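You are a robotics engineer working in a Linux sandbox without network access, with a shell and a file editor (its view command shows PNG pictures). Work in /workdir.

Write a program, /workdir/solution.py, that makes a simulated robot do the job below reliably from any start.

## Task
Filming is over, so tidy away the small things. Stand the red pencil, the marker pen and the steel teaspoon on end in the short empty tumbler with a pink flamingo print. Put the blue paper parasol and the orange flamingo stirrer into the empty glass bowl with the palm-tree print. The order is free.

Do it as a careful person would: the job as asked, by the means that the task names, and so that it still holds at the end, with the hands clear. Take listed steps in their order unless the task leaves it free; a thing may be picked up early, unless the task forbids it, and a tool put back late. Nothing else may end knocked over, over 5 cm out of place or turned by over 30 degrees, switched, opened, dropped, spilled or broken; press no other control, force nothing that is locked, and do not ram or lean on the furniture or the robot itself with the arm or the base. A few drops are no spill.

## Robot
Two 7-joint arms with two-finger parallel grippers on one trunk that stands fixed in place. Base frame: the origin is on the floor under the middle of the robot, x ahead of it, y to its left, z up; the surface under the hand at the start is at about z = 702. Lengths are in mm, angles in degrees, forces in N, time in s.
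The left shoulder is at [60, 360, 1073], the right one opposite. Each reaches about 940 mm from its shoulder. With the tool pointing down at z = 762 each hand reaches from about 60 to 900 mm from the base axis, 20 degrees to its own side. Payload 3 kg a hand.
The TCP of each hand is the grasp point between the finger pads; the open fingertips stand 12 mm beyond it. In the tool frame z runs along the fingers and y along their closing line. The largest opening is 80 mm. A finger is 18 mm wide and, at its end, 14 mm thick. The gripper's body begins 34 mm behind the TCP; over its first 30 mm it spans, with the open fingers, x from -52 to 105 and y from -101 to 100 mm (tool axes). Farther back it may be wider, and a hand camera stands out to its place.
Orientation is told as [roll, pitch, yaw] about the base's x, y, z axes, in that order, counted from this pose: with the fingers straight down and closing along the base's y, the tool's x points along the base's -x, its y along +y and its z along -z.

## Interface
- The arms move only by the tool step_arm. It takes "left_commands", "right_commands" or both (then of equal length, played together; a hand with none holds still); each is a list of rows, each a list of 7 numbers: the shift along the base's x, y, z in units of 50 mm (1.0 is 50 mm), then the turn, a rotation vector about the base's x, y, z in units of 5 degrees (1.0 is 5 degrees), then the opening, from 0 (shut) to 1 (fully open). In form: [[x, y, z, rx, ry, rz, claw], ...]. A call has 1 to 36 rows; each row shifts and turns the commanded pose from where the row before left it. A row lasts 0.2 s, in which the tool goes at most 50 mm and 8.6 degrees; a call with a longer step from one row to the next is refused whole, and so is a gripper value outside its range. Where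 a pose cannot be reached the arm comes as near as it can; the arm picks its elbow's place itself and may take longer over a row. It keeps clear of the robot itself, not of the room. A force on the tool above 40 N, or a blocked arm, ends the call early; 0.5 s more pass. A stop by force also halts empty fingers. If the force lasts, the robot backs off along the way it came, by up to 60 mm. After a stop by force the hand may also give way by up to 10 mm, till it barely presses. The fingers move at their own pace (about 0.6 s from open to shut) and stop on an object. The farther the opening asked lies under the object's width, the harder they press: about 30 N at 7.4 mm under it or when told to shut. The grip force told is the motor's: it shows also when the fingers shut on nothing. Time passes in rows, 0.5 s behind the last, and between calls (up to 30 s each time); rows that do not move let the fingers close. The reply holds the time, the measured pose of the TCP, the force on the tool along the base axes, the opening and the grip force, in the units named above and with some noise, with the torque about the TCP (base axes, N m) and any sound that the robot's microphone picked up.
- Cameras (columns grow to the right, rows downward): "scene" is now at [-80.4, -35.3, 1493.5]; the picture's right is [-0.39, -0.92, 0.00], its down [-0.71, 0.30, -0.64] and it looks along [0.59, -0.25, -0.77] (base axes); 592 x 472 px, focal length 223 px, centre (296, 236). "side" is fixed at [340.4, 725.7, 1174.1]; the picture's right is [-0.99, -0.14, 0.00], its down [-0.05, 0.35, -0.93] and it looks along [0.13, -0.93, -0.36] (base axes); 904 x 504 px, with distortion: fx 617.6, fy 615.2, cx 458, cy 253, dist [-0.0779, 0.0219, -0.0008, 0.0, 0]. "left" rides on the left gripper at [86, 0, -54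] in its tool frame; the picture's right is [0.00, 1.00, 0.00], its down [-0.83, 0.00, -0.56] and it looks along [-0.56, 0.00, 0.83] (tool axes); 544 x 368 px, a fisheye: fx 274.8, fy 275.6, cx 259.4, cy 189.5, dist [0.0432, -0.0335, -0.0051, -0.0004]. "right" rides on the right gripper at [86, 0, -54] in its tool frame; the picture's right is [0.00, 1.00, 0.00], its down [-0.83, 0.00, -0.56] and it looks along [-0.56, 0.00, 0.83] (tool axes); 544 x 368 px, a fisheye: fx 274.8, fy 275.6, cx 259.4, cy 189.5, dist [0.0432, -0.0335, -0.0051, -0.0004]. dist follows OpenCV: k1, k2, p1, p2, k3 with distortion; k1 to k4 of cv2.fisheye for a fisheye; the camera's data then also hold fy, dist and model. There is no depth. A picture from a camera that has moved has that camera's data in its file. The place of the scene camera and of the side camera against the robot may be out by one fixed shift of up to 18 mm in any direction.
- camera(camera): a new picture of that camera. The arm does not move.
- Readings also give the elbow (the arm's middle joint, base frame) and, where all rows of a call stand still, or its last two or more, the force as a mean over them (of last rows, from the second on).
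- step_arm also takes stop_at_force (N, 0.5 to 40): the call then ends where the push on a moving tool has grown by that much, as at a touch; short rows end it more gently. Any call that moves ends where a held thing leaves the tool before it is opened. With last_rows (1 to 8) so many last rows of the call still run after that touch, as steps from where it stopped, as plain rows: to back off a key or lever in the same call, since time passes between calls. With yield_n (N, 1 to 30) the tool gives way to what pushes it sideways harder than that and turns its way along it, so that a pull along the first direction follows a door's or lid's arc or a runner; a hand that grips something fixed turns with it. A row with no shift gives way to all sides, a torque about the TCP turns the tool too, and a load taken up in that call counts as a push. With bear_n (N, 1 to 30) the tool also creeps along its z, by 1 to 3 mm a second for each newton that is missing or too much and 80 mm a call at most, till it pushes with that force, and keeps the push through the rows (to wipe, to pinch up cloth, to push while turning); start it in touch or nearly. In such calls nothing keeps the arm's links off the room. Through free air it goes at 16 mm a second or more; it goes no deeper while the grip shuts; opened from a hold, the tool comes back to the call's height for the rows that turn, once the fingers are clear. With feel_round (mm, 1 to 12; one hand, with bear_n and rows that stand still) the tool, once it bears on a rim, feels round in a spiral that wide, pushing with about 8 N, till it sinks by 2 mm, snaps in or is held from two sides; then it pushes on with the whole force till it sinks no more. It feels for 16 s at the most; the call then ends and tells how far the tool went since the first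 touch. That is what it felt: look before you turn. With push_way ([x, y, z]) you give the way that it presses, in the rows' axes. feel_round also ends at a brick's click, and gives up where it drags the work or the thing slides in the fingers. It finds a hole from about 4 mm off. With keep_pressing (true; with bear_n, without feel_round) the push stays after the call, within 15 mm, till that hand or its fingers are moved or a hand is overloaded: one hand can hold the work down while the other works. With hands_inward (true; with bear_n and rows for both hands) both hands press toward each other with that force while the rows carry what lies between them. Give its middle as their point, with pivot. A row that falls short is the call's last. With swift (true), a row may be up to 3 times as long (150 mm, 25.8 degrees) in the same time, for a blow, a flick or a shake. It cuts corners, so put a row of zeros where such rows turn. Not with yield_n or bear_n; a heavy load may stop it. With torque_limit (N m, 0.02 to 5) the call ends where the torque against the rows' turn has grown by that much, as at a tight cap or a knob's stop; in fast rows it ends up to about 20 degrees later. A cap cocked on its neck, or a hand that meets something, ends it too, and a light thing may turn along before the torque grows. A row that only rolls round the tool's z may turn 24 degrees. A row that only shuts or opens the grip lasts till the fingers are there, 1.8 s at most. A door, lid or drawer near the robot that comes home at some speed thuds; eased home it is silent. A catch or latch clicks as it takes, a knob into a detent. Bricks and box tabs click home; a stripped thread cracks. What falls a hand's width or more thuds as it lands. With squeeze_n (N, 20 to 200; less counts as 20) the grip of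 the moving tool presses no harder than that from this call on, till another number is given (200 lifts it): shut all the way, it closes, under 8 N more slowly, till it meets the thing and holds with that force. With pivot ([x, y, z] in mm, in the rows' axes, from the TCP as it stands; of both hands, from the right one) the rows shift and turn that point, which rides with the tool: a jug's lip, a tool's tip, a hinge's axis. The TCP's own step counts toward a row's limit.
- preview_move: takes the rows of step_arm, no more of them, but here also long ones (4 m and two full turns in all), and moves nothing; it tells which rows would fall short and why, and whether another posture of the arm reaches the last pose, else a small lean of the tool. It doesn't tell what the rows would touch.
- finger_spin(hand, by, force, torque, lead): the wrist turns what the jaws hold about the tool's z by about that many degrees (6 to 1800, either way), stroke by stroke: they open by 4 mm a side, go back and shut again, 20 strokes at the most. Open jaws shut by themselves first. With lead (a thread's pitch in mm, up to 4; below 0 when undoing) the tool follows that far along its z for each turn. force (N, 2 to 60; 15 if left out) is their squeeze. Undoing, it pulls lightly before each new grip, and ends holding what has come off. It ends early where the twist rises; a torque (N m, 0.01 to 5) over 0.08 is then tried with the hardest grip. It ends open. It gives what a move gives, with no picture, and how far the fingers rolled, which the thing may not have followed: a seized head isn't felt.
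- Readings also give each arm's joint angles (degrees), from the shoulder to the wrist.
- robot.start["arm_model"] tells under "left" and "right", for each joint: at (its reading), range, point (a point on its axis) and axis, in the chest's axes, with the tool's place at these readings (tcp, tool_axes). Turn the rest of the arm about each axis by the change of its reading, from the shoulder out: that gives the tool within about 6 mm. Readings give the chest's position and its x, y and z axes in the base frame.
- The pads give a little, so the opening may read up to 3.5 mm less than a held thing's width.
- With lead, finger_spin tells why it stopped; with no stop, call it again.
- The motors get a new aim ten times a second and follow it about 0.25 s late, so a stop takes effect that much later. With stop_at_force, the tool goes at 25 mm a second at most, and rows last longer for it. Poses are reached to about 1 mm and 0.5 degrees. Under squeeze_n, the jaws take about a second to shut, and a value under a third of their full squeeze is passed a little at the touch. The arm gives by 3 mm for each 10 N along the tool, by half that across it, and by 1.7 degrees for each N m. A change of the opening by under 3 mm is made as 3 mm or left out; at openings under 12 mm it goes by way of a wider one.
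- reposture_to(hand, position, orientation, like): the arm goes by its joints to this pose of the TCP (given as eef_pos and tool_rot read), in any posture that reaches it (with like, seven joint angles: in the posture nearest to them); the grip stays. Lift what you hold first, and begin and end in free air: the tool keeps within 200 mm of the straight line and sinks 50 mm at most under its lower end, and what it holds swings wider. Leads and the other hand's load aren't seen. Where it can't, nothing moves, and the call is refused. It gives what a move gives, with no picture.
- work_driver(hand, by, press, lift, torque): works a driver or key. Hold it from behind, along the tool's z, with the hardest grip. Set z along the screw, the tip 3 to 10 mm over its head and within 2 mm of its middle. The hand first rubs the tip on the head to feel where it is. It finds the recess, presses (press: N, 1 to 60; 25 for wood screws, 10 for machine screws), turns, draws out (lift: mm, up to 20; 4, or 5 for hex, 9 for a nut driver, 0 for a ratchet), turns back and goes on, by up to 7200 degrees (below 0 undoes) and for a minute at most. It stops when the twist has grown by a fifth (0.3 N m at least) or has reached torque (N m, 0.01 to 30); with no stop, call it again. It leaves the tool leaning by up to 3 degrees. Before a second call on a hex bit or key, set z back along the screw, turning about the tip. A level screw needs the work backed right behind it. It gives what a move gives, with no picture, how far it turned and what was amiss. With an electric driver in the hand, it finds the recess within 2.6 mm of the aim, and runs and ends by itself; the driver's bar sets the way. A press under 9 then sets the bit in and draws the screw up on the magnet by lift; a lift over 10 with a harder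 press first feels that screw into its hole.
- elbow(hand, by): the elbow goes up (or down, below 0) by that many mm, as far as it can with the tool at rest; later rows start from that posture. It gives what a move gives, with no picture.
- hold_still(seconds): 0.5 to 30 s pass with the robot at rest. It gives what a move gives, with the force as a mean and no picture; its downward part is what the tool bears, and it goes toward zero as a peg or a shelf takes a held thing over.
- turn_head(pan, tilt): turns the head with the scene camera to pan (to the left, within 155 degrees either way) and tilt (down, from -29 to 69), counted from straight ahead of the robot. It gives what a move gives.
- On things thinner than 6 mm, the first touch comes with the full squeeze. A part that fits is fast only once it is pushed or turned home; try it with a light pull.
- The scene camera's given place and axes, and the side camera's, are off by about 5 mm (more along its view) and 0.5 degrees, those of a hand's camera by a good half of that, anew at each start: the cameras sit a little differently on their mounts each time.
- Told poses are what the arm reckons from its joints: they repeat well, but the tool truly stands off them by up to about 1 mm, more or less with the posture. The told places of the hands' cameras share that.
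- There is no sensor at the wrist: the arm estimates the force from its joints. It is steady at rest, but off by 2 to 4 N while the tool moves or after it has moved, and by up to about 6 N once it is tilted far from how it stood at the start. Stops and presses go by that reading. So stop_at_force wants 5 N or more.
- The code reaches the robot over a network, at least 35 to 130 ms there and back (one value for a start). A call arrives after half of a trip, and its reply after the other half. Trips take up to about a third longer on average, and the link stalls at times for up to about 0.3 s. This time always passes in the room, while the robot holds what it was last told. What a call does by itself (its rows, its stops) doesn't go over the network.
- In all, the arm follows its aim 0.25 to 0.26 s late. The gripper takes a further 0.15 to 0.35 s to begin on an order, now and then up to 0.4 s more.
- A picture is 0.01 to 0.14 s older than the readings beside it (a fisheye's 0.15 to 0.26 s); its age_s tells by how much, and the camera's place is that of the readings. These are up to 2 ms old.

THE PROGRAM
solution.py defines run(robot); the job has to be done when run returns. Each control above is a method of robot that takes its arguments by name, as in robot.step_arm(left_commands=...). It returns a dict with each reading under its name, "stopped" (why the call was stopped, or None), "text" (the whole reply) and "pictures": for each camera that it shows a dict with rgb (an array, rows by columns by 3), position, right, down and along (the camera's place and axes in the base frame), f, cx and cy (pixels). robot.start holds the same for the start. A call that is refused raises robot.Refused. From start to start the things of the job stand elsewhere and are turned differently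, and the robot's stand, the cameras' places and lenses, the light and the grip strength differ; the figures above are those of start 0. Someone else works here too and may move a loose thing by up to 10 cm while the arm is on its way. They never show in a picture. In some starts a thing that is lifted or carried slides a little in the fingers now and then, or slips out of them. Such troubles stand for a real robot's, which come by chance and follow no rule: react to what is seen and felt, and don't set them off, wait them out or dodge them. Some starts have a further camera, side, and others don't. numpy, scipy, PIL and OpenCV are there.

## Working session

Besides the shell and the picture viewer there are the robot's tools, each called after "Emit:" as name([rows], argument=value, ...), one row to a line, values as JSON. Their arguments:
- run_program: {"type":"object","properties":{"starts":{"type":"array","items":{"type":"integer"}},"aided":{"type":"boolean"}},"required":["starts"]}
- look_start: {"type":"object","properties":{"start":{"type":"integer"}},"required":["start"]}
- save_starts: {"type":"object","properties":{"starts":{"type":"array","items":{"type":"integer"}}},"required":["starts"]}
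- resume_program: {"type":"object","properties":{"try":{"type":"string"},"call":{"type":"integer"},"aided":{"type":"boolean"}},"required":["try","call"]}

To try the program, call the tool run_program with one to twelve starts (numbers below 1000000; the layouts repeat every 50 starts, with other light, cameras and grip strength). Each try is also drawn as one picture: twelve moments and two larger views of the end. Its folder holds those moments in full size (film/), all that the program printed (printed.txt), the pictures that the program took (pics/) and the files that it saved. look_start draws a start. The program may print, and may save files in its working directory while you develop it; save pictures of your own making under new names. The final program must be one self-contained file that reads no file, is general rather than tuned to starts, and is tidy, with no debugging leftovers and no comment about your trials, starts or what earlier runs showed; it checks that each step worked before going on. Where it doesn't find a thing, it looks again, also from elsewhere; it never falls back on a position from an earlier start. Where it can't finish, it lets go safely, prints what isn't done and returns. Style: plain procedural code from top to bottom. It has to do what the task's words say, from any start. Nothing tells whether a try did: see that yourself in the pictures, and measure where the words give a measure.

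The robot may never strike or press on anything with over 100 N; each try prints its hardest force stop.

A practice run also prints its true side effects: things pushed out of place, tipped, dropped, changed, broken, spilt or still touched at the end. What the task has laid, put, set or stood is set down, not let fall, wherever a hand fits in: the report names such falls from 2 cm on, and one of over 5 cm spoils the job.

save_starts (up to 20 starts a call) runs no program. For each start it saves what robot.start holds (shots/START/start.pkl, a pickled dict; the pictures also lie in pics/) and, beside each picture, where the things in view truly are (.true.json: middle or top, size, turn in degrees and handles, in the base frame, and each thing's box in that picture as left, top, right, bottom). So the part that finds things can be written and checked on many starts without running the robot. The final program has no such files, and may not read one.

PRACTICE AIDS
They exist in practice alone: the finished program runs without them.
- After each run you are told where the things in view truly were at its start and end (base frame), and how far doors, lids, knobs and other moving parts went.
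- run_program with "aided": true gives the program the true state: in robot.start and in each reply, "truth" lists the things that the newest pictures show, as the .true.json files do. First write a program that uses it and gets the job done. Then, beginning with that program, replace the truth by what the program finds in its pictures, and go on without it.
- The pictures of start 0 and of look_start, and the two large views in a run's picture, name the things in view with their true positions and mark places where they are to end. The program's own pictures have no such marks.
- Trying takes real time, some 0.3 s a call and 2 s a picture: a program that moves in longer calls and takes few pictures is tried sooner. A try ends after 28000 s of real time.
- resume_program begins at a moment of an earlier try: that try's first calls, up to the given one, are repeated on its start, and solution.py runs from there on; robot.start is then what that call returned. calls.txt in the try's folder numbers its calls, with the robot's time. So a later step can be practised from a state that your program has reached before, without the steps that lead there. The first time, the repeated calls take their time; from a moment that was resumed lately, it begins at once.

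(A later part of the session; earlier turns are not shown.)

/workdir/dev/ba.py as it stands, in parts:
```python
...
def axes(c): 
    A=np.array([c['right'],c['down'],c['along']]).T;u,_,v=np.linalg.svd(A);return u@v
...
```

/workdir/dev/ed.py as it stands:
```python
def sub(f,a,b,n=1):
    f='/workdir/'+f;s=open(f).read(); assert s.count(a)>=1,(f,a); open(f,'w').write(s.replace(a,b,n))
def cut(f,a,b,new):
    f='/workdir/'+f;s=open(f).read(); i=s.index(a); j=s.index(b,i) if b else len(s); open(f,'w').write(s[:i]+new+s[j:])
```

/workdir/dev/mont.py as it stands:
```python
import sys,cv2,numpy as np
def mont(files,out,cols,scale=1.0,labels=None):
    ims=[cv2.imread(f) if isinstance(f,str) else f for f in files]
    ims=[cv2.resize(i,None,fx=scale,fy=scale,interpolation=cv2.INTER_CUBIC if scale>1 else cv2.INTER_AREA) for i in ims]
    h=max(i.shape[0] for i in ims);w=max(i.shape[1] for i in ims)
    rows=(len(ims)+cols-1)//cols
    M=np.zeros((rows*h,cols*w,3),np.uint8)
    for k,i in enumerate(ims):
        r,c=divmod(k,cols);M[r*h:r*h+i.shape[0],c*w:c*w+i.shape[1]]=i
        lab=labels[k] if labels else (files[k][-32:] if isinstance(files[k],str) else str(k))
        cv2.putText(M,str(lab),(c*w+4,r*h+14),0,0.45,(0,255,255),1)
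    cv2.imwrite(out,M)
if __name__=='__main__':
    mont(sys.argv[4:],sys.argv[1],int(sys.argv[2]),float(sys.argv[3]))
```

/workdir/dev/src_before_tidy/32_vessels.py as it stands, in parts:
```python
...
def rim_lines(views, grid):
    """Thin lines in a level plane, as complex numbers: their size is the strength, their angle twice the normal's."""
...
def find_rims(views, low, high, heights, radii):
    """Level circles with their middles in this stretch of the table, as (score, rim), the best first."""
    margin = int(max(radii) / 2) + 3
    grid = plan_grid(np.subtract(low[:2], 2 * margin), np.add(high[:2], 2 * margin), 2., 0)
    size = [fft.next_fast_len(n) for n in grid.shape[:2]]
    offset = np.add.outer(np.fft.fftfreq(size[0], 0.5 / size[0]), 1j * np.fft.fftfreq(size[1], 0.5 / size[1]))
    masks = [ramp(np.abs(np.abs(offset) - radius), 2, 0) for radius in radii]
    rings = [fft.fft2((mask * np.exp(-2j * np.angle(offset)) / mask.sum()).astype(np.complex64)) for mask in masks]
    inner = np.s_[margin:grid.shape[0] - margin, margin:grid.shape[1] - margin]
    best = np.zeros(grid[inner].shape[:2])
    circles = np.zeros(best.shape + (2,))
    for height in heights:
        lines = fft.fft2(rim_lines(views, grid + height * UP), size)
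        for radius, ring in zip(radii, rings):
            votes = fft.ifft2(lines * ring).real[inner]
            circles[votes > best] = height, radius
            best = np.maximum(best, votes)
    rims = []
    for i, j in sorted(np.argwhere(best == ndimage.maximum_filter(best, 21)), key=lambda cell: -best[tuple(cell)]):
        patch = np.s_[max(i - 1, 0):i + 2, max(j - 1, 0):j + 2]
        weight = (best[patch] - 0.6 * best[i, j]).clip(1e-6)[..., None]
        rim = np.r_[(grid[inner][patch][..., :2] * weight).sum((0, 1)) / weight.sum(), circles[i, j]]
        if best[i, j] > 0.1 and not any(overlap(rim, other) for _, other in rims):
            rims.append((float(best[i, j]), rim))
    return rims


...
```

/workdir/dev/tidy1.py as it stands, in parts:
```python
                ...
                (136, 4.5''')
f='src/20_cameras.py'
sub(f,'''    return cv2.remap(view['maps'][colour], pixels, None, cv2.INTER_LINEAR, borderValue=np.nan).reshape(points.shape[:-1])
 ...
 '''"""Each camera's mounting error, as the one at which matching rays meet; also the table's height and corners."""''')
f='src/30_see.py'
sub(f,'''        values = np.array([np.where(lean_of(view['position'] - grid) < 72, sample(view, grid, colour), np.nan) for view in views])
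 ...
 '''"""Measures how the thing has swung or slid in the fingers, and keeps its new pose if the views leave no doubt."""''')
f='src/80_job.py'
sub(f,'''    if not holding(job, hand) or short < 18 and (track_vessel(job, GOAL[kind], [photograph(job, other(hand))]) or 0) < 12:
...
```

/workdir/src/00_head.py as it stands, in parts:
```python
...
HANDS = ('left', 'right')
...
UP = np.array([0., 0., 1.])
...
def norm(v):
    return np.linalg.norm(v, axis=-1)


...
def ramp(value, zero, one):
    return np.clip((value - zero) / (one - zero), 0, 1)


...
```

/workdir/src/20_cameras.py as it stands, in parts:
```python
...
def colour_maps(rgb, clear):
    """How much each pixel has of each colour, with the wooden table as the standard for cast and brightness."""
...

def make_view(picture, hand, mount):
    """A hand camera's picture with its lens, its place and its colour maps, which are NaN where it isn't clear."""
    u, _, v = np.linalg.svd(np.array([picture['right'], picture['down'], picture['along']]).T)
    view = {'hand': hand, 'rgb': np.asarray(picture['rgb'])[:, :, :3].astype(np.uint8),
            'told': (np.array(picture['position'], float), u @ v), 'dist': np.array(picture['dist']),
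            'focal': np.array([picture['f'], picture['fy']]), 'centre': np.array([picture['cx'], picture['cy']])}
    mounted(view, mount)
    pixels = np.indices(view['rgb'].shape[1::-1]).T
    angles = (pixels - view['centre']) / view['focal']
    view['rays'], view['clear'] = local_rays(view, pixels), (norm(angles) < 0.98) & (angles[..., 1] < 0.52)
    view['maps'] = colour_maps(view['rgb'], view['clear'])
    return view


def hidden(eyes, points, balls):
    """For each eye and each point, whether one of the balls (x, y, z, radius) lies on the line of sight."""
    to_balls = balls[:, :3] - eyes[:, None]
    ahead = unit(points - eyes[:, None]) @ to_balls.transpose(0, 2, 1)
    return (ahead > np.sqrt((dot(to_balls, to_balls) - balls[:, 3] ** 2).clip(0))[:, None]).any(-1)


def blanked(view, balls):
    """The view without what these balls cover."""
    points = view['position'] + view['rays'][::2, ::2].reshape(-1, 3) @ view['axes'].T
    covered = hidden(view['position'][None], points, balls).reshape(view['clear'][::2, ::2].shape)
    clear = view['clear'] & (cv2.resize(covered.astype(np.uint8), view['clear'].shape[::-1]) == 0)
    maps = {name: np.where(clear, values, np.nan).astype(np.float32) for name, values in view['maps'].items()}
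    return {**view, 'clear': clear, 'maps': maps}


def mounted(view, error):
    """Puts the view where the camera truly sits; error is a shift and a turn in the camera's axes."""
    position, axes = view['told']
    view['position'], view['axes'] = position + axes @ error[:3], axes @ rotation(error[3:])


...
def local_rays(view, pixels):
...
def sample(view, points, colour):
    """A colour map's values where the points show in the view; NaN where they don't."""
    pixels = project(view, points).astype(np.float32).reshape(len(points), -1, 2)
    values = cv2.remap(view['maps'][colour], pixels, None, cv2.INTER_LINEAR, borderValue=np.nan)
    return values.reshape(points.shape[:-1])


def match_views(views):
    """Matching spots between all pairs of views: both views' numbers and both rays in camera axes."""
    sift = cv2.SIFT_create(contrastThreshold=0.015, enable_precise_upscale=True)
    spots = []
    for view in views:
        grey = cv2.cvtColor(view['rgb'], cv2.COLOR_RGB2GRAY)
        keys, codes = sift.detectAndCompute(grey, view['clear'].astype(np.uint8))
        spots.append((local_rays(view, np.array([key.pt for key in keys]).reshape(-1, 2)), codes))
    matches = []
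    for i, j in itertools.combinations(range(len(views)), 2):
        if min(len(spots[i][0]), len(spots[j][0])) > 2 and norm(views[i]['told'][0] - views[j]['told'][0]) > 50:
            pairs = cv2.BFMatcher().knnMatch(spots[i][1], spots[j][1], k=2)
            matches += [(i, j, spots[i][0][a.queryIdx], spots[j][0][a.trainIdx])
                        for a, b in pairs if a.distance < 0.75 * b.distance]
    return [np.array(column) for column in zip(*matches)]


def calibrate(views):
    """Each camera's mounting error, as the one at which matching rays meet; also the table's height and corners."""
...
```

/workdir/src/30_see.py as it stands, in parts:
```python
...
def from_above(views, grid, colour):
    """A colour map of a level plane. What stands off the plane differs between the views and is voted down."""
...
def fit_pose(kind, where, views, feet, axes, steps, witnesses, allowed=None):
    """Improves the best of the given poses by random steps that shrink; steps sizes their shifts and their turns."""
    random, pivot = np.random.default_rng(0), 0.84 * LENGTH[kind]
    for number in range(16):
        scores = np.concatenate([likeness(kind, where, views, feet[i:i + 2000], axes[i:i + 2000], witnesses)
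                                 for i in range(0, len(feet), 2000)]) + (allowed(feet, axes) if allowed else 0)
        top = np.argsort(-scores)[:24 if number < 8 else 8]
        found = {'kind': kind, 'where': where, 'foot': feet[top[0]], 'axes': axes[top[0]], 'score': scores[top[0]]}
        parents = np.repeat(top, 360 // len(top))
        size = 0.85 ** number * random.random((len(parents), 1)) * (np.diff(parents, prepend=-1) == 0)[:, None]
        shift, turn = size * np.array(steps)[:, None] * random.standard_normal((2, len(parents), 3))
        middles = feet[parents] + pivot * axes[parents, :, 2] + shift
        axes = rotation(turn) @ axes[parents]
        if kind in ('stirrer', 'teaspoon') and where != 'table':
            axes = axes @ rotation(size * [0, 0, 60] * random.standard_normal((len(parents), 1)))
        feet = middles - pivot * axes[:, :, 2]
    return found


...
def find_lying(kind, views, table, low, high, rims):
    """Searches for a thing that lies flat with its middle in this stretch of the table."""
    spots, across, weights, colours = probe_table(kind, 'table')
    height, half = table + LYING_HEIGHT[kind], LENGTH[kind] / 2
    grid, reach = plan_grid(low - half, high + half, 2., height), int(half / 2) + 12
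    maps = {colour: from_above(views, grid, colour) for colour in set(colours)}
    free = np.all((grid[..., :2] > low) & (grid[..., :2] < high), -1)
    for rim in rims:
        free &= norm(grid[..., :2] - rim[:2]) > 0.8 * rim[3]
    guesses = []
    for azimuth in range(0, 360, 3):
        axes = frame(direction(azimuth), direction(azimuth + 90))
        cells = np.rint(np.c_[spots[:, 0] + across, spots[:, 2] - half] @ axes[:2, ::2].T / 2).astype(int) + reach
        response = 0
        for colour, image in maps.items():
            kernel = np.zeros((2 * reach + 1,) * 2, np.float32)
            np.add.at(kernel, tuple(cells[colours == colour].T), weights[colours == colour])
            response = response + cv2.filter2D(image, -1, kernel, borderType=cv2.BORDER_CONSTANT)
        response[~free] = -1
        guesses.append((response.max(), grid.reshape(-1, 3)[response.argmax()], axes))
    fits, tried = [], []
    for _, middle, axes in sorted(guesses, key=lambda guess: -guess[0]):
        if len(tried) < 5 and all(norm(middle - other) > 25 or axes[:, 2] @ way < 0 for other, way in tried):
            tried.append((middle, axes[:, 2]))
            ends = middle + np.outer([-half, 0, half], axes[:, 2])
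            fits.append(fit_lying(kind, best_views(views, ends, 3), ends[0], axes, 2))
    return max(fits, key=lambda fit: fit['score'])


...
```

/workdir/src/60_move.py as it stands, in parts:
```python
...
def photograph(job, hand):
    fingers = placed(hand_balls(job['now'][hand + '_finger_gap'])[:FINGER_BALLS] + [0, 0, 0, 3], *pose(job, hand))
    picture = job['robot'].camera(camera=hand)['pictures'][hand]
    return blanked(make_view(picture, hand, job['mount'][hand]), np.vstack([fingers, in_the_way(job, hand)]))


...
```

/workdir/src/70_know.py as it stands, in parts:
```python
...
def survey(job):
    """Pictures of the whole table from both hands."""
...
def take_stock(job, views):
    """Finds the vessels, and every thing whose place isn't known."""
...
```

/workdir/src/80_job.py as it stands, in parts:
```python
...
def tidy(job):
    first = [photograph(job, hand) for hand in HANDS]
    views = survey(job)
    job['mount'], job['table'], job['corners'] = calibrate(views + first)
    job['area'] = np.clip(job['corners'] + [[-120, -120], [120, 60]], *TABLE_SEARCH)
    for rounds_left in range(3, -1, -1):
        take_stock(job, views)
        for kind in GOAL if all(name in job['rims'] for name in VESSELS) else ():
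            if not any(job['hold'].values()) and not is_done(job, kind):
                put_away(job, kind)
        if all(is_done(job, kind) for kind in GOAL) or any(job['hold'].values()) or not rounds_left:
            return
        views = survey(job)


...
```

Emit:
run_program(starts=[150,251,352,453,554,655,756,857,958,1059,1160,1261], aided=true)

```text
start 150: the program did not end by itself; ended at 58 s after 26 calls; force stops 0; side effects: none; picture: runs/020_start150/film.png
truly, at the start (base frame, mm): pencil middle [304.0, 18.0, 706.0], turned 102.0 degrees; flamingo tumbler middle [654.0, -164.0, 745.0], turned -151.0 degrees; marker pen middle [412.0, -21.0, 711.0], turned 39.0 degrees; teaspoon middle [780.0, -6.0, 709.0], turned 76.0 degrees; paper cocktail parasol middle [871.0, -31.0, 830.0], turned -85.0 degrees; medium palm-print bowl middle [625.0, -325.0, 742.0], turned -85.0 degrees; flamingo stirrer middle [888.0, -21.0, 808.0], turned -89.0 degrees; palm-print tumbler middle [470.0, -400.0, 745.0], turned -90.0 degrees; potted climbing plant middle [740.0, -520.0, 815.0], turned -90.0 degrees; small nursery pot middle [545.0, -570.0, 744.0], turned -90.0 degrees; small flamingo bowl middle [330.0, -390.0, 738.0], turned -90.0 degrees; big palm-print bowl middle [850.0, -256.0, 758.0], turned -90.0 degrees; small palm-print bowl middle [310.0, -230.0, 738.0], turned -90.0 degrees
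truly, at the end (base frame, mm): pencil middle [304.0, 18.0, 706.0], turned 102.0 degrees; flamingo tumbler middle [654.0, -164.0, 745.0], turned -151.0 degrees; marker pen middle [412.0, -21.0, 711.0], turned 39.0 degrees; teaspoon middle [780.0, -6.0, 709.0], turned 76.0 degrees; paper cocktail parasol middle [871.0, -31.0, 830.0], turned -85.0 degrees; medium palm-print bowl middle [625.0, -325.0, 742.0], turned -85.0 degrees; flamingo stirrer middle [888.0, -21.0, 808.0], turned -89.0 degrees; spotted paper straw middle [892.0, -35.0, 825.0], turned -88.0 degrees; big palm-print bowl middle [850.0, -256.0, 758.0], turned -90.0 degrees; tall flamingo glass middle [879.0, -30.0, 782.0], turned -90.0 degrees; pull-out reading board middle [950.0, -265.0, 662.0], slid to 150.0 (shut 0.0, open 150.0); flamingo tumbler middle [929.0, -410.0, 745.0], turned -90.0 degrees; potted climbing plant middle [740.0, -520.0, 815.0], turned -90.0 degrees
truly, parts that move: left table drawer slides from 0 (shut) to 300 (open) mm: 0 at the start, 0 to 0 on the way, 0 at the end; pull-out reading board slides from 0 (shut) to 150 (open) mm: 150 at the start, 150 to 150 on the way, 150 at the end

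start 251: the program ran to its end; ended at 770 s after 195 calls; force stops 0; side effects: none; picture: runs/020_start251/film.png
truly, at the start (base frame, mm): pencil middle [579.0, 120.0, 706.0], turned -91.0 degrees; flamingo tumbler middle [645.0, -84.0, 745.0], turned 131.0 degrees; marker pen middle [437.0, 36.0, 711.0], turned -105.0 degrees; teaspoon middle [780.0, 99.0, 709.0], turned -7.0 degrees; paper cocktail parasol middle [871.0, 20.0, 830.0], turned -85.0 degrees; medium palm-print bowl middle [625.0, -275.0, 742.0], turned -85.0 degrees; flamingo stirrer middle [888.0, 29.0, 808.0], turned -89.0 degrees; palm-print tumbler middle [470.0, -350.0, 745.0], turned -90.0 degrees; small palm-print bowl middle [310.0, -180.0, 738.0], turned -90.0 degrees; small flamingo bowl middle [330.0, -340.0, 738.0], turned -90.0 degrees; potted climbing plant middle [740.0, -470.0, 815.0], turned -90.0 degrees; small nursery pot middle [545.0, -520.0, 744.0], turned -90.0 degrees; big palm-print bowl middle [850.0, -205.0, 758.0], turned -90.0 degrees
truly, at the end (base frame, mm): pencil middle [670.0, -71.0, 784.0], turned 4.0 degrees; flamingo tumbler middle [646.0, -84.0, 745.0], turned 130.0 degrees; marker pen middle [646.0, -105.0, 778.0], turned -144.0 degrees; teaspoon middle [639.0, -99.0, 768.0], turned 48.0 degrees; paper cocktail parasol middle [624.0, -278.0, 725.0], turned -139.0 degrees; medium palm-print bowl middle [625.0, -275.0, 742.0], turned -85.0 degrees; flamingo stirrer middle [635.0, -242.0, 759.0], turned 45.0 degrees; flour scoop middle [380.0, -570.0, 723.0], turned -90.0 degrees; small nursery pot middle [545.0, -520.0, 744.0], turned -90.0 degrees; wooden spoon middle [250.0, -570.0, 710.0], turned -90.0 degrees; small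 flamingo bowl middle [330.0, -340.0, 738.0], turned -90.0 degrees; palm-print tumbler middle [470.0, -350.0, 745.0], turned -90.0 degrees; potted tradescantia middle [316.0, -862.0, 863.0], turned -90.0 degrees; kitchen scale tare button middle [499.0, -780.0, 721.0], slid to -0.0 (shut 0.0, open 2.0)
truly, parts that move: kitchen scale tare button slides from 0 (shut) to 2 (open) mm: -0 at the start, -0 to -0 on the way, -0 at the end; left table drawer slides from 0 (shut) to 300 (open) mm: 0 at the start, 0 to 0 on the way, 0 at the end; pull-out reading board slides from 0 (shut) to 150 (open) mm: 150 at the start, 150 to 150 on the way, 150 at the end
All put away.

start 352: the program ran to its end; ended at 739 s after 191 calls; force stops 1, the hardest at 40 N; side effects: none; picture: runs/020_start352/film.png
truly, at the start (base frame, mm): pencil middle [464.0, 45.0, 706.0], turned -179.0 degrees; flamingo tumbler middle [701.0, 13.0, 745.0], turned -108.0 degrees; marker pen middle [464.0, 142.0, 711.0], turned 26.0 degrees; teaspoon middle [666.0, 243.0, 709.0], turned -14.0 degrees; paper cocktail parasol middle [871.0, 19.0, 830.0], turned -85.0 degrees; medium palm-print bowl middle [609.0, -184.0, 742.0], turned -6.0 degrees; flamingo stirrer middle [888.0, 29.0, 808.0], turned -89.0 degrees; big palm-print bowl middle [850.0, -206.0, 758.0], turned -90.0 degrees; spotted paper straw middle [892.0, 15.0, 825.0], turned -88.0 degrees; potted climbing plant middle [740.0, -470.0, 815.0], turned -90.0 degrees; palm-print tumbler middle [470.0, -350.0, 745.0], turned -90.0 degrees; tall flamingo glass middle [879.0, 20.0, 782.0], turned -90.0 degrees; flamingo tumbler middle [929.0, -360.0, 745.0], turned -90.0 degrees
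truly, at the end (base frame, mm): pencil middle [686.0, -6.0, 782.0], turned 59.0 degrees; flamingo tumbler middle [701.0, 13.0, 745.0], turned -108.0 degrees; marker pen middle [701.0, -3.0, 773.0], turned -119.0 degrees; teaspoon middle [684.0, 22.0, 770.0], turned -63.0 degrees; paper cocktail parasol middle [610.0, -183.0, 725.0], turned -16.0 degrees; medium palm-print bowl middle [609.0, -184.0, 742.0], turned -6.0 degrees; flamingo stirrer middle [574.0, -177.0, 760.0], turned 165.0 degrees; flour scoop middle [380.0, -570.0, 723.0], turned -90.0 degrees; small nursery pot middle [545.0, -520.0, 744.0], turned -90.0 degrees; wooden spoon middle [250.0, -570.0, 710.0], turned -90.0 degrees; small flamingo bowl middle [330.0, -340.0, 738.0], turned -90.0 degrees; palm-print tumbler middle [470.0, -350.0, 745.0], turned -90.0 degrees; potted tradescantia middle [316.0, -862.0, 863.0], turned -90.0 degrees; kitchen scale tare button middle [499.0, -780.0, 721.0], slid to -0.0 (shut 0.0, open 2.0)
truly, parts that move: left table drawer slides from 0 (shut) to 300 (open) mm: 0 at the start, 0 to 0 on the way, 0 at the end; pull-out reading board slides from 0 (shut) to 150 (open) mm: 150 at the start, 150 to 150 on the way, 150 at the end; kitchen scale tare button slides from 0 (shut) to 2 (open) mm: -0 at the start, -0 to -0 on the way, -0 at the end
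All put away.

start 453: the program did not end by itself; ended at 62 s after 26 calls; force stops 0; side effects: none; picture: runs/020_start453/film.png
truly, at the start (base frame, mm): pencil middle [515.0, 187.0, 706.0], turned -170.0 degrees; flamingo tumbler middle [698.0, 145.0, 745.0], turned 3.0 degrees; marker pen middle [271.0, -17.0, 711.0], turned -102.0 degrees; teaspoon middle [914.0, 151.0, 709.0], turned 53.0 degrees; paper cocktail parasol middle [871.0, 19.0, 830.0], turned -85.0 degrees; medium palm-print bowl middle [525.0, -174.0, 742.0], turned -166.0 degrees; flamingo stirrer middle [888.0, 29.0, 808.0], turned -89.0 degrees; big palm-print bowl middle [850.0, -206.0, 758.0], turned -90.0 degrees; palm-print tumbler middle [470.0, -350.0, 745.0], turned -90.0 degrees; potted climbing plant middle [740.0, -470.0, 815.0], turned -90.0 degrees; spotted paper straw middle [892.0, 15.0, 825.0], turned -88.0 degrees; tall flamingo glass middle [879.0, 20.0, 782.0], turned -90.0 degrees; small nursery pot middle [545.0, -520.0, 744.0], turned -90.0 degrees; small palm-print bowl middle [310.0, -180.0, 738.0], turned -90.0 degrees; small flamingo bowl middle [330.0, -340.0, 738.0], turned -90.0 degrees; flamingo tumbler middle [929.0, -360.0, 745.0], turned -90.0 degrees
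truly, at the end (base frame, mm): pencil middle [515.0, 187.0, 706.0], turned -170.0 degrees; flamingo tumbler middle [698.0, 145.0, 745.0], turned 3.0 degrees; marker pen middle [271.0, -17.0, 711.0], turned -102.0 degrees; teaspoon middle [914.0, 151.0, 709.0], turned 53.0 degrees; paper cocktail parasol middle [871.0, 19.0, 830.0], turned -85.0 degrees; medium palm-print bowl middle [525.0, -174.0, 742.0], turned -166.0 degrees; flamingo stirrer middle [888.0, 29.0, 808.0], turned -89.0 degrees; spotted paper straw middle [892.0, 15.0, 825.0], turned -88.0 degrees; big palm-print bowl middle [850.0, -206.0, 758.0], turned -90.0 degrees; tall flamingo glass middle [879.0, 20.0, 782.0], turned -90.0 degrees; flamingo tumbler middle [929.0, -360.0, 745.0], turned -90.0 degrees; pull-out reading board middle [950.0, -215.0, 662.0], slid to 150.0 (shut 0.0, open 150.0); potted climbing plant middle [740.0, -470.0, 815.0], turned -90.0 degrees; palm-print tumbler middle [470.0, -350.0, 745.0], turned -90.0 degrees
truly, parts that move: kitchen scale tare button slides from 0 (shut) to 2 (open) mm: -0 at the start, -0 to -0 on the way, -0 at the end; left table drawer slides from 0 (shut) to 300 (open) mm: 0 at the start, 0 to 0 on the way, 0 at the end; pull-out reading board slides from 0 (shut) to 150 (open) mm: 150 at the start, 150 to 150 on the way, 150 at the end

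start 554: the program did not end by itself; ended at 59 s after 26 calls; force stops 0; side effects: none; picture: runs/020_start554/film.png
truly, at the start (base frame, mm): pencil middle [357.0, 171.0, 706.0], turned -171.0 degrees; flamingo tumbler middle [606.0, -111.0, 745.0], turned 13.0 degrees; marker pen middle [457.0, -12.0, 711.0], turned 36.0 degrees; teaspoon middle [889.0, 168.0, 709.0], turned 51.0 degrees; paper cocktail parasol middle [871.0, 19.0, 830.0], turned -85.0 degrees; medium palm-print bowl middle [625.0, -275.0, 742.0], turned -85.0 degrees; flamingo stirrer middle [888.0, 29.0, 808.0], turned -89.0 degrees; big palm-print bowl middle [850.0, -206.0, 758.0], turned -90.0 degrees; potted climbing plant middle [740.0, -470.0, 815.0], turned -90.0 degrees; palm-print tumbler middle [470.0, -350.0, 745.0], turned -90.0 degrees; spotted paper straw middle [892.0, 15.0, 825.0], turned -88.0 degrees
truly, at the end (base frame, mm): pencil middle [357.0, 171.0, 706.0], turned -171.0 degrees; flamingo tumbler middle [606.0, -111.0, 745.0], turned 13.0 degrees; marker pen middle [457.0, -12.0, 711.0], turned 36.0 degrees; teaspoon middle [889.0, 168.0, 709.0], turned 51.0 degrees; paper cocktail parasol middle [871.0, 19.0, 830.0], turned -85.0 degrees; medium palm-print bowl middle [625.0, -275.0, 742.0], turned -85.0 degrees; flamingo stirrer middle [888.0, 29.0, 808.0], turned -89.0 degrees; spotted paper straw middle [892.0, 15.0, 825.0], turned -88.0 degrees; big palm-print bowl middle [850.0, -206.0, 758.0], turned -90.0 degrees; tall flamingo glass middle [879.0, 20.0, 782.0], turned -90.0 degrees; flamingo tumbler middle [929.0, -360.0, 745.0], turned -90.0 degrees; pull-out reading board middle [950.0, -215.0, 662.0], slid to 150.0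 (shut 0.0, open 150.0); potted climbing plant middle [740.0, -470.0, 815.0], turned -90.0 degrees; palm-print tumbler middle [470.0, -350.0, 745.0], turned -90.0 degrees
truly, parts that move: kitchen scale tare button slides from 0 (shut) to 2 (open) mm: -0 at the start, -0 to -0 on the way, -0 at the end; left table drawer slides from 0 (shut) to 300 (open) mm: 0 at the start, 0 to 0 on the way, 0 at the end; pull-out reading board slides from 0 (shut) to 150 (open) mm: 150 at the start, 150 to 150 on the way, 150 at the end

start 655: the program ran to its end; ended at 677 s after 190 calls; force stops 0; side effects: none; picture: runs/020_start655/film.png
truly, at the start (base frame, mm): pencil middle [386.0, 216.0, 706.0], turned 91.0 degrees; flamingo tumbler middle [526.0, 148.0, 745.0], turned -138.0 degrees; marker pen middle [300.0, 14.0, 711.0], turned 56.0 degrees; teaspoon middle [705.0, 174.0, 709.0], turned -129.0 degrees; paper cocktail parasol middle [871.0, 19.0, 830.0], turned -85.0 degrees; medium palm-print bowl middle [534.0, -187.0, 742.0], turned -10.0 degrees; flamingo stirrer middle [888.0, 29.0, 808.0], turned -89.0 degrees; palm-print tumbler middle [470.0, -350.0, 745.0], turned -90.0 degrees; potted climbing plant middle [740.0, -470.0, 815.0], turned -90.0 degrees; big palm-print bowl middle [850.0, -206.0, 758.0], turned -90.0 degrees; small nursery pot middle [545.0, -520.0, 744.0], turned -90.0 degrees; small flamingo bowl middle [330.0, -340.0, 738.0], turned -90.0 degrees; small palm-print bowl middle [310.0, -180.0, 738.0], turned -90.0 degrees
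truly, at the end (base frame, mm): pencil middle [533.0, 139.0, 797.0], turned 67.0 degrees; flamingo tumbler middle [526.0, 148.0, 745.0], turned -138.0 degrees; marker pen middle [521.0, 158.0, 778.0], turned 152.0 degrees; teaspoon middle [512.0, 142.0, 768.0], turned 14.0 degrees; paper cocktail parasol middle [525.0, -181.0, 726.0], turned -61.0 degrees; medium palm-print bowl middle [534.0, -187.0, 742.0], turned -10.0 degrees; flamingo stirrer middle [501.0, -178.0, 760.0], turned 163.0 degrees; flour scoop middle [380.0, -570.0, 723.0], turned -90.0 degrees; small nursery pot middle [545.0, -520.0, 744.0], turned -90.0 degrees; wooden spoon middle [250.0, -570.0, 710.0], turned -90.0 degrees; small flamingo bowl middle [330.0, -340.0, 738.0], turned -90.0 degrees; palm-print tumbler middle [470.0, -350.0, 745.0], turned -90.0 degrees; potted tradescantia middle [316.0, -862.0, 863.0], turned -90.0 degrees; kitchen scale tare button middle [499.0, -780.0, 721.0], slid to -0.0 (shut 0.0, open 2.0)
truly, parts that move: kitchen scale tare button slides from 0 (shut) to 2 (open) mm: -0 at the start, -0 to -0 on the way, -0 at the end; left table drawer slides from 0 (shut) to 300 (open) mm: 0 at the start, 0 to 0 on the way, 0 at the end; pull-out reading board slides from 0 (shut) to 150 (open) mm: 150 at the start, 150 to 150 on the way, 150 at the end
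All put away.

start 756: the program ran to its end; ended at 624 s after 183 calls; force stops 0; side effects: none; picture: runs/020_start756/film.png
truly, at the start (base frame, mm): pencil middle [514.0, 216.0, 706.0], turned -6.0 degrees; flamingo tumbler middle [617.0, 105.0, 745.0], turned 110.0 degrees; marker pen middle [433.0, 84.0, 711.0], turned -171.0 degrees; teaspoon middle [838.0, 194.0, 709.0], turned -145.0 degrees; paper cocktail parasol middle [871.0, 19.0, 830.0], turned -85.0 degrees; medium palm-print bowl middle [559.0, -184.0, 742.0], turned 163.0 degrees; flamingo stirrer middle [888.0, 29.0, 808.0], turned -89.0 degrees; big palm-print bowl middle [850.0, -206.0, 758.0], turned -90.0 degrees; palm-print tumbler middle [470.0, -350.0, 745.0], turned -90.0 degrees; spotted paper straw middle [892.0, 15.0, 825.0], turned -88.0 degrees; potted climbing plant middle [740.0, -470.0, 815.0], turned -90.0 degrees; small palm-print bowl middle [310.0, -180.0, 738.0], turned -90.0 degrees; tall flamingo glass middle [879.0, 20.0, 782.0], turned -90.0 degrees
truly, at the end (base frame, mm): pencil middle [617.0, 129.0, 782.0], turned -95.0 degrees; flamingo tumbler middle [617.0, 105.0, 745.0], turned 110.0 degrees; marker pen middle [629.0, 118.0, 773.0], turned 86.0 degrees; teaspoon middle [596.0, 111.0, 771.0], turned 21.0 degrees; paper cocktail parasol middle [548.0, -179.0, 726.0], turned -47.0 degrees; medium palm-print bowl middle [559.0, -184.0, 742.0], turned 163.0 degrees; flamingo stirrer middle [523.0, -183.0, 759.0], turned -180.0 degrees; flour scoop middle [380.0, -570.0, 723.0], turned -90.0 degrees; small nursery pot middle [545.0, -520.0, 744.0], turned -90.0 degrees; wooden spoon middle [250.0, -570.0, 710.0], turned -90.0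 degrees; small flamingo bowl middle [330.0, -340.0, 738.0], turned -90.0 degrees; palm-print tumbler middle [470.0, -350.0, 745.0], turned -90.0 degrees; potted tradescantia middle [316.0, -862.0, 863.0], turned -90.0 degrees; kitchen scale tare button middle [499.0, -780.0, 721.0], slid to -0.0 (shut 0.0, open 2.0)
truly, parts that move: kitchen scale tare button slides from 0 (shut) to 2 (open) mm: -0 at the start, -0 to -0 on the way, -0 at the end; left table drawer slides from 0 (shut) to 300 (open) mm: 0 at the start, 0 to 0 on the way, 0 at the end; pull-out reading board slides from 0 (shut) to 150 (open) mm: 150 at the start, 150 to 150 on the way, 150 at the end
All put away.

start 857: the program ran to its end; ended at 751 s after 195 calls; force stops 0; side effects: none; picture: runs/020_start857/film.png
truly, at the start (base frame, mm): pencil middle [400.0, 243.0, 706.0], turned -103.0 degrees; flamingo tumbler middle [669.0, 9.0, 745.0], turned 176.0 degrees; marker pen middle [473.0, -76.0, 711.0], turned 114.0 degrees; teaspoon middle [539.0, 260.0, 709.0], turned -11.0 degrees; paper cocktail parasol middle [871.0, 119.0, 830.0], turned -85.0 degrees; medium palm-print bowl middle [625.0, -175.0, 742.0], turned -85.0 degrees; flamingo stirrer middle [888.0, 129.0, 808.0], turned -89.0 degrees; palm-print tumbler middle [470.0, -250.0, 745.0], turned -90.0 degrees; small flamingo bowl middle [330.0, -240.0, 738.0], turned -90.0 degrees; small palm-print bowl middle [310.0, -80.0, 738.0], turned -90.0 degrees; potted climbing plant middle [740.0, -370.0, 815.0], turned -90.0 degrees; small nursery pot middle [545.0, -420.0, 744.0], turned -90.0 degrees
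truly, at the end (base frame, mm): pencil middle [691.0, -6.0, 784.0], turned -57.0 degrees; flamingo tumbler middle [669.0, 9.0, 745.0], turned 176.0 degrees; marker pen middle [655.0, 25.0, 776.0], turned 89.0 degrees; teaspoon middle [667.0, 25.0, 767.0], turned -71.0 degrees; paper cocktail parasol middle [617.0, -185.0, 726.0], turned 29.0 degrees; medium palm-print bowl middle [625.0, -175.0, 742.0], turned -85.0 degrees; flamingo stirrer middle [635.0, -141.0, 758.0], turned 80.0 degrees; potted tradescantia middle [316.0, -762.0, 863.0], turned -90.0 degrees; flour scoop middle [380.0, -470.0, 723.0], turned -90.0 degrees; kitchen scale tare button middle [499.0, -680.0, 721.0], slid to -0.0 (shut 0.0, open 2.0); wooden spoon middle [250.0, -470.0, 710.0], turned -90.0 degrees; small nursery pot middle [545.0, -420.0, 744.0], turned -90.0 degrees; kitchen scale middle [585.0, -625.0, 711.0], turned -90.0 degrees
truly, parts that move: kitchen scale tare button slides from 0 (shut) to 2 (open) mm: -0 at the start, -0 to -0 on the way, -0 at the end; left table drawer slides from 0 (shut) to 300 (open) mm: 0 at the start, 0 to 0 on the way, 0 at the end; pull-out reading board slides from 0 (shut) to 150 (open) mm: 150 at the start, 150 to 150 on the way, 150 at the end
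All put away.

start 958: the program did not end by itself; ended at 59 s after 26 calls; force stops 0; side effects: none; picture: runs/020_start958/film.png
truly, at the start (base frame, mm): pencil middle [563.0, 87.0, 706.0], turned 74.0 degrees; flamingo tumbler middle [744.0, -13.0, 745.0], turned 87.0 degrees; marker pen middle [428.0, -159.0, 711.0], turned 97.0 degrees; teaspoon middle [735.0, 187.0, 709.0], turned 5.0 degrees; paper cocktail parasol middle [871.0, -31.0, 830.0], turned -85.0 degrees; medium palm-print bowl middle [611.0, -256.0, 742.0], turned 83.0 degrees; flamingo stirrer middle [888.0, -21.0, 808.0], turned -89.0 degrees; palm-print tumbler middle [470.0, -400.0, 745.0], turned -90.0 degrees; potted climbing plant middle [740.0, -520.0, 815.0], turned -90.0 degrees; small palm-print bowl middle [310.0, -230.0, 738.0], turned -90.0 degrees; big palm-print bowl middle [850.0, -256.0, 758.0], turned -90.0 degrees; small flamingo bowl middle [330.0, -390.0, 738.0], turned -90.0 degrees; small nursery pot middle [545.0, -570.0, 744.0], turned -90.0 degrees; spotted paper straw middle [892.0, -35.0, 825.0], turned -88.0 degrees; tall flamingo glass middle [879.0, -30.0, 782.0], turned -90.0 degrees
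truly, at the end (base frame, mm): pencil middle [563.0, 87.0, 706.0], turned 74.0 degrees; flamingo tumbler middle [744.0, -13.0, 745.0], turned 87.0 degrees; marker pen middle [428.0, -159.0, 711.0], turned 97.0 degrees; teaspoon middle [735.0, 187.0, 709.0], turned 5.0 degrees; paper cocktail parasol middle [871.0, -31.0, 830.0], turned -85.0 degrees; medium palm-print bowl middle [611.0, -256.0, 742.0], turned 83.0 degrees; flamingo stirrer middle [888.0, -21.0, 808.0], turned -89.0 degrees; spotted paper straw middle [892.0, -35.0, 825.0], turned -88.0 degrees; big palm-print bowl middle [850.0, -256.0, 758.0], turned -90.0 degrees; tall flamingo glass middle [879.0, -30.0, 782.0], turned -90.0 degrees; pull-out reading board middle [950.0, -265.0, 662.0], slid to 150.0 (shut 0.0, open 150.0); flamingo tumbler middle [929.0, -410.0, 745.0], turned -90.0 degrees; potted climbing plant middle [740.0, -520.0, 815.0], turned -90.0 degrees
truly, parts that move: left table drawer slides from 0 (shut) to 300 (open) mm: 0 at the start, 0 to 0 on the way, 0 at the end; pull-out reading board slides from 0 (shut) to 150 (open) mm: 150 at the start, 150 to 150 on the way, 150 at the end

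start 1059: the simulator could not run this start; take another

start 1160: the program ran to its end; ended at 718 s after 197 calls; force stops 0; side effects: none; picture: runs/020_start1160/film.png
truly, at the start (base frame, mm): pencil middle [427.0, 222.0, 706.0], turned 5.0 degrees; flamingo tumbler middle [625.0, -10.0, 745.0], turned 141.0 degrees; marker pen middle [488.0, 37.0, 711.0], turned -62.0 degrees; teaspoon middle [692.0, 119.0, 709.0], turned -28.0 degrees; paper cocktail parasol middle [871.0, 19.0, 830.0], turned -85.0 degrees; medium palm-print bowl middle [535.0, -183.0, 742.0], turned -97.0 degrees; flamingo stirrer middle [888.0, 29.0, 808.0], turned -89.0 degrees; potted climbing plant middle [740.0, -470.0, 815.0], turned -90.0 degrees; palm-print tumbler middle [470.0, -350.0, 745.0], turned -90.0 degrees; big palm-print bowl middle [850.0, -206.0, 758.0], turned -90.0 degrees; small nursery pot middle [545.0, -520.0, 744.0], turned -90.0 degrees
truly, at the end (base frame, mm): pencil middle [649.0, -28.0, 789.0], turned -76.0 degrees; flamingo tumbler middle [625.0, -10.0, 745.0], turned 141.0 degrees; marker pen middle [606.0, -1.0, 775.0], turned -72.0 degrees; teaspoon middle [619.0, 4.0, 768.0], turned -55.0 degrees; paper cocktail parasol middle [537.0, -181.0, 725.0], turned -95.0 degrees; medium palm-print bowl middle [535.0, -183.0, 742.0], turned -97.0 degrees; flamingo stirrer middle [528.0, -218.0, 759.0], turned -104.0 degrees; flour scoop middle [380.0, -570.0, 723.0], turned -90.0 degrees; small nursery pot middle [545.0, -520.0, 744.0], turned -90.0 degrees; wooden spoon middle [250.0, -570.0, 710.0], turned -90.0 degrees; small flamingo bowl middle [330.0, -340.0, 738.0], turned -90.0 degrees; palm-print tumbler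 middle [470.0, -350.0, 745.0], turned -90.0 degrees; potted tradescantia middle [316.0, -862.0, 863.0], turned -90.0 degrees; kitchen scale tare button middle [499.0, -780.0, 721.0], slid to -0.0 (shut 0.0, open 2.0)
truly, parts that move: kitchen scale tare button slides from 0 (shut) to 2 (open) mm: -0 at the start, -0 to -0 on the way, -0 at the end; left table drawer slides from 0 (shut) to 300 (open) mm: 0 at the start, 0 to 0 on the way, 0 at the end; pull-out reading board slides from 0 (shut) to 150 (open) mm: 150 at the start, 150 to 150 on the way, 150 at the end
All put away.

start 1261: the simulator could not run this start; take another
```

```bash
cd /workdir; for r in 020_start150 020_start453; do echo == $r; ls -la runs/$r; cat runs/$r/printed.txt | tail; tail -4 runs/$r/calls.txt | cut -c1-200; cat runs/$r/notes.txt; done; free -m; cat /sys/fs/cgroup/memory.max /sys/fs/cgroup/memory.peak /sys/fs/cgroup/memory.events 2>/dev/null; dmesg 2>/dev/null | tail -5; cat dev/ld.py
```

```text
== 020_start150
total 1488
drwxr-xr-x  4 agent agent    4096 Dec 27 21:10 .
drwxr-xr-x 64 agent agent    4096 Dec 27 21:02 ..
-rw-r--r--  1 agent agent     454 Jan  1  1970 calls.txt
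drwxr-xr-x  2 agent agent    4096 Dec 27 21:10 film
-rw-r--r--  1 agent agent 1420034 Jan  1  1970 film.png
drwxr-xr-x  2 agent agent    4096 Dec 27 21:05 pics
-rw-r--r--  1 agent agent       0 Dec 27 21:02 printed.txt
-rw-r--r--  1 agent agent   78409 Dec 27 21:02 solution.py
23 54.6 s step_arm
24 54.7 s camera
25 57.5 s step_arm
26 57.6 s camera
== 020_start453
total 1532
drwxr-xr-x  4 agent agent    4096 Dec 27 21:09 .
drwxr-xr-x 64 agent agent    4096 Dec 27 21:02 ..
-rw-r--r--  1 agent agent     456 Jan  1  1970 calls.txt
drwxr-xr-x  2 agent agent    4096 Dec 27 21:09 film
-rw-r--r--  1 agent agent 1462535 Jan  1  1970 film.png
drwxr-xr-x  2 agent agent    4096 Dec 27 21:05 pics
-rw-r--r--  1 agent agent       0 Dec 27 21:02 printed.txt
-rw-r--r--  1 agent agent   78409 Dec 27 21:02 solution.py
23 58.3 s step_arm
24 58.5 s camera
25 61.4 s step_arm
26 61.6 s camera
               total        used        free      shared  buff/cache   available
Mem:            3984         350        3598          13         257        3633
Swap:              0           0           0
import glob,pickle,sys,time,numpy as np,os
np.set_printoptions(precision=2,suppress=True,linewidth=200)
sys.path.insert(0,'/workdir/dev')
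from mont import mont
for f in sorted(glob.glob('/workdir/src/*.py')): exec(compile(open(f).read(),f,'exec'))
warnings.simplefilter('ignore')
def truth_of(t):
    T={}
    for x in t:
        if x['name']=='flamingo tumbler' and x['centre'][0]>900: continue
        T[x['name']]=x
    return T
def tool_of(c):
    A=np.array([c['right'],c['down'],c['along']]).T;B=np.array([[0,1,0],[-.83,0,-.56],[-.56,0,.83]]).T
    R=A@np.linalg.inv(B);return np.array(c['position'])-R@CAMERA,R
import cam
class Run:
    def __init__(s,d):
        s.d=d if os.path.isdir(d) else glob.glob('/workdir/runs/'+d+'*')[0]
        s.log=pickle.load(open(s.d+'/log.pkl','rb'));s.files=sorted(f for f in glob.glob(s.d+'/pics/*.png') if not os.path.basename(f).startswith('000'))
        s.vs={e['pic']:e for e in s.log if e['name']=='view'};s.truth={e['pic']:truth_of(e['truth'] or []) for e in s.log if e['name']=='truth'}
        s.mount=[e for e in s.log if 'job' in e][-1]['job']['mount'];s.cache={}
    def view(s,i):
        if i not in s.cache:
            e=s.vs[i];s.cache[i]=blanked(make_view(cam.load(s.files[i-1]),e['hand'],s.mount[e['hand']]),e['balls']);s.cache[i]['id']=i
        return s.cache[i]
    def un(s,x):
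        if isinstance(x,tuple) and len(x)==2 and isinstance(x[0],str) and x[0]=='view': return s.view(x[1])
        if isinstance(x,list): return [s.un(y) for y in x]
        return x
    def calls(s,name): return [e for e in s.log if e['name']==name]
    def true(s,kind,pic):
        for i in range(pic,0,-1):
            if NAMES[kind] in s.truth[i]: return s.truth[i][NAMES[kind]]
NAMES={'pencil':'pencil','marker':'marker pen','teaspoon':'teaspoon','parasol':'paper cocktail parasol','stirrer':'flamingo stirrer','tumbler':'flamingo tumbler','bowl':'medium palm-print bowl'}
def surveys(only=None):
    for f in sorted(glob.glob('/workdir/runs/00[78]_*/survey.pkl')):
        n=int(f.split('start')[1].split('/')[0])
        if only and n not in only: continue
        v,t,s=pickle.load(open(f,'rb'))
        views=[blanked(make_view(c,h,np.zeros(6)),placed(hand_balls(80)[:14]+[0,0,0,3],*tool_of(c))) for h,c in v]
        cf=f[:-4]+'_cal2.pkl'
        if os.path.exists(cf):
            e,z,c=pickle.load(open(cf,'rb'))
            for w in views: mounted(w,e[w['hand']])
        else:
            t0=time.time();e,z,c=calibrate(views);print(n,z,c.round().tolist(),time.time()-t0);pickle.dump((e,z,c),open(cf,'wb'))
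        s['corners']=c
        yield n,views,z,truth_of(t),scat: runs/020_start150/notes.txt: No such file or directory
cat: runs/020_start453/notes.txt: No such file or directory
```

```bash
cd /workdir && cat > dev/mem1.py <<'EOF'
import sys; sys.path.insert(0,'/workdir/dev')
from ed import sub,cut
f='src/20_cameras.py'
cut(f,'def make_view','def hidden','''def make_view(picture, hand, mount):
    """A hand camera's picture with its lens, its place, its clear part and its colour maps (in thousandths)."""
    u, _, v = np.linalg.svd(np.array([picture['right'], picture['down'], picture['along']]).T)
    view = {'hand': hand, 'rgb': np.asarray(picture['rgb'])[:, :, :3].astype(np.uint8),
            'told': (np.array(picture['position'], float), u @ v), 'dist': np.array(picture['dist']),
            'focal': np.array([picture['f'], picture['fy']]), 'centre': np.array([picture['cx'], picture['cy']])}
    mounted(view, mount)
    angles = (np.indices(view['rgb'].shape[1::-1]).T - view['centre']) / view['focal']
    clear = (norm(angles) < 0.98) & (angles[..., 1] < 0.52)
    maps = {name: np.rint(1000 * values).astype(np.int16) for name, values in colour_maps(view['rgb'], clear).items()}
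    return {**view, 'clear': np.ascontiguousarray(255 * clear, np.uint8), 'maps': maps}


''')
cut(f,'def blanked','def mounted','''def blanked(view, balls):
    """The view without what these balls cover."""
    pixels = np.indices(view['clear'].shape[::-1]).T[::2, ::2]
    points = view['position'] + local_rays(view, pixels) @ view['axes'].T
    covered = np.array([hidden(view['position'][None], row, balls)[0] for row in points], np.uint8)
    return {**view, 'clear': view['clear'] * (1 - cv2.resize(covered, view['clear'].shape[::-1]))}


''')
cut(f,'''    values = cv2.remap''','def match_views','''    values, clear = (cv2.remap(image, pixels, None, cv2.INTER_LINEAR).reshape(points.shape[:-1])
                     for image in (view['maps'][colour], view['clear']))
    return np.where(clear == 255, values / np.float32(1000), np.float32('nan'))


''')
sub(f,"view['clear'].astype(np.uint8))","view['clear'])")
f='src/32_vessels.py'
cut(f,'''    masks = [ramp''','''    inner =''','')
cut(f,'''    for height in heights:
        lines =''','''            circles[votes''','''    levels = [fft.fft2(rim_lines(views, grid + height * UP), size) for height in heights]
    for radius in radii:
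        mask = ramp(np.abs(np.abs(offset) - radius), 2, 0)
        ring = fft.fft2((mask * np.exp(-2j * np.angle(offset)) / mask.sum()).astype(np.complex64))
        for height, lines in zip(heights, levels):
            votes = fft.ifft2(lines * ring).real[inner]
''')
f='src/30_see.py'
sub(f,'''    maps = {colour: from_above(views, grid, colour) for colour in set(colours)}
''','''    maps = {colour: np.vstack([from_above(views, strip, colour) for strip in np.array_split(grid, 8)])
            for colour in set(colours)}
''')
sub(f,'''feet[i:i + 2000], axes[i:i + 2000], witnesses)
                                 for i in range(0, len(feet), 2000)])''','''feet[i:i + 500], axes[i:i + 500], witnesses)
                                 for i in range(0, len(feet), 500)])''')
f='src/80_job.py'
sub(f,'''        take_stock(job, views)
''','''        take_stock(job, views)
        views.clear()
''')
sub(f,'''    first = [photograph(job, hand) for hand in HANDS]
    views = survey(job)
    job['mount'], job['table'], job['corners'] = calibrate(views + first)
''','''    views = [photograph(job, hand) for hand in HANDS] + survey(job)
    job['mount'], job['table'], job['corners'] = calibrate(views)
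    del views[:len(HANDS)]
''')
EOF
python3 dev/mem1.py && python3 dev/mem.py 020_start251 2>&1 | tail -40
```

```text
start          now   12 MB  peak   12 MB
import         now   92 MB  peak   92 MB
log            now   96 MB  peak   97 MB
views          now  184 MB  peak  190 MB
calibrate      now  192 MB  peak  227 MB
1.6878960132598877
map_v  6.7     now  193 MB  peak  281 MB
recog parasol 1.9 now  194 MB  peak  212 MB
recog straw 0.3 now  194 MB  peak  194 MB
recog stirrer 5.4 now  195 MB  peak  211 MB
recog marker 7.8 now  195 MB  peak  209 MB
recog pencil 5.8 now  195 MB  peak  210 MB
recog teaspoon 4.5 now  195 MB  peak  209 MB
recog parasol 0.7 now  222 MB  peak  222 MB
recog straw 0.2 now  239 MB  peak  239 MB
plan_  9.9     now  198 MB  peak  239 MB
recog parasol 1.0 now  222 MB  peak  222 MB
recog stirrer 1.9 now  240 MB  peak  240 MB
recog straw 0.2 now  242 MB  peak  242 MB
plan_  1.1     now  207 MB  peak  241 MB
recog stirrer 2.6 now  222 MB  peak  222 MB
```

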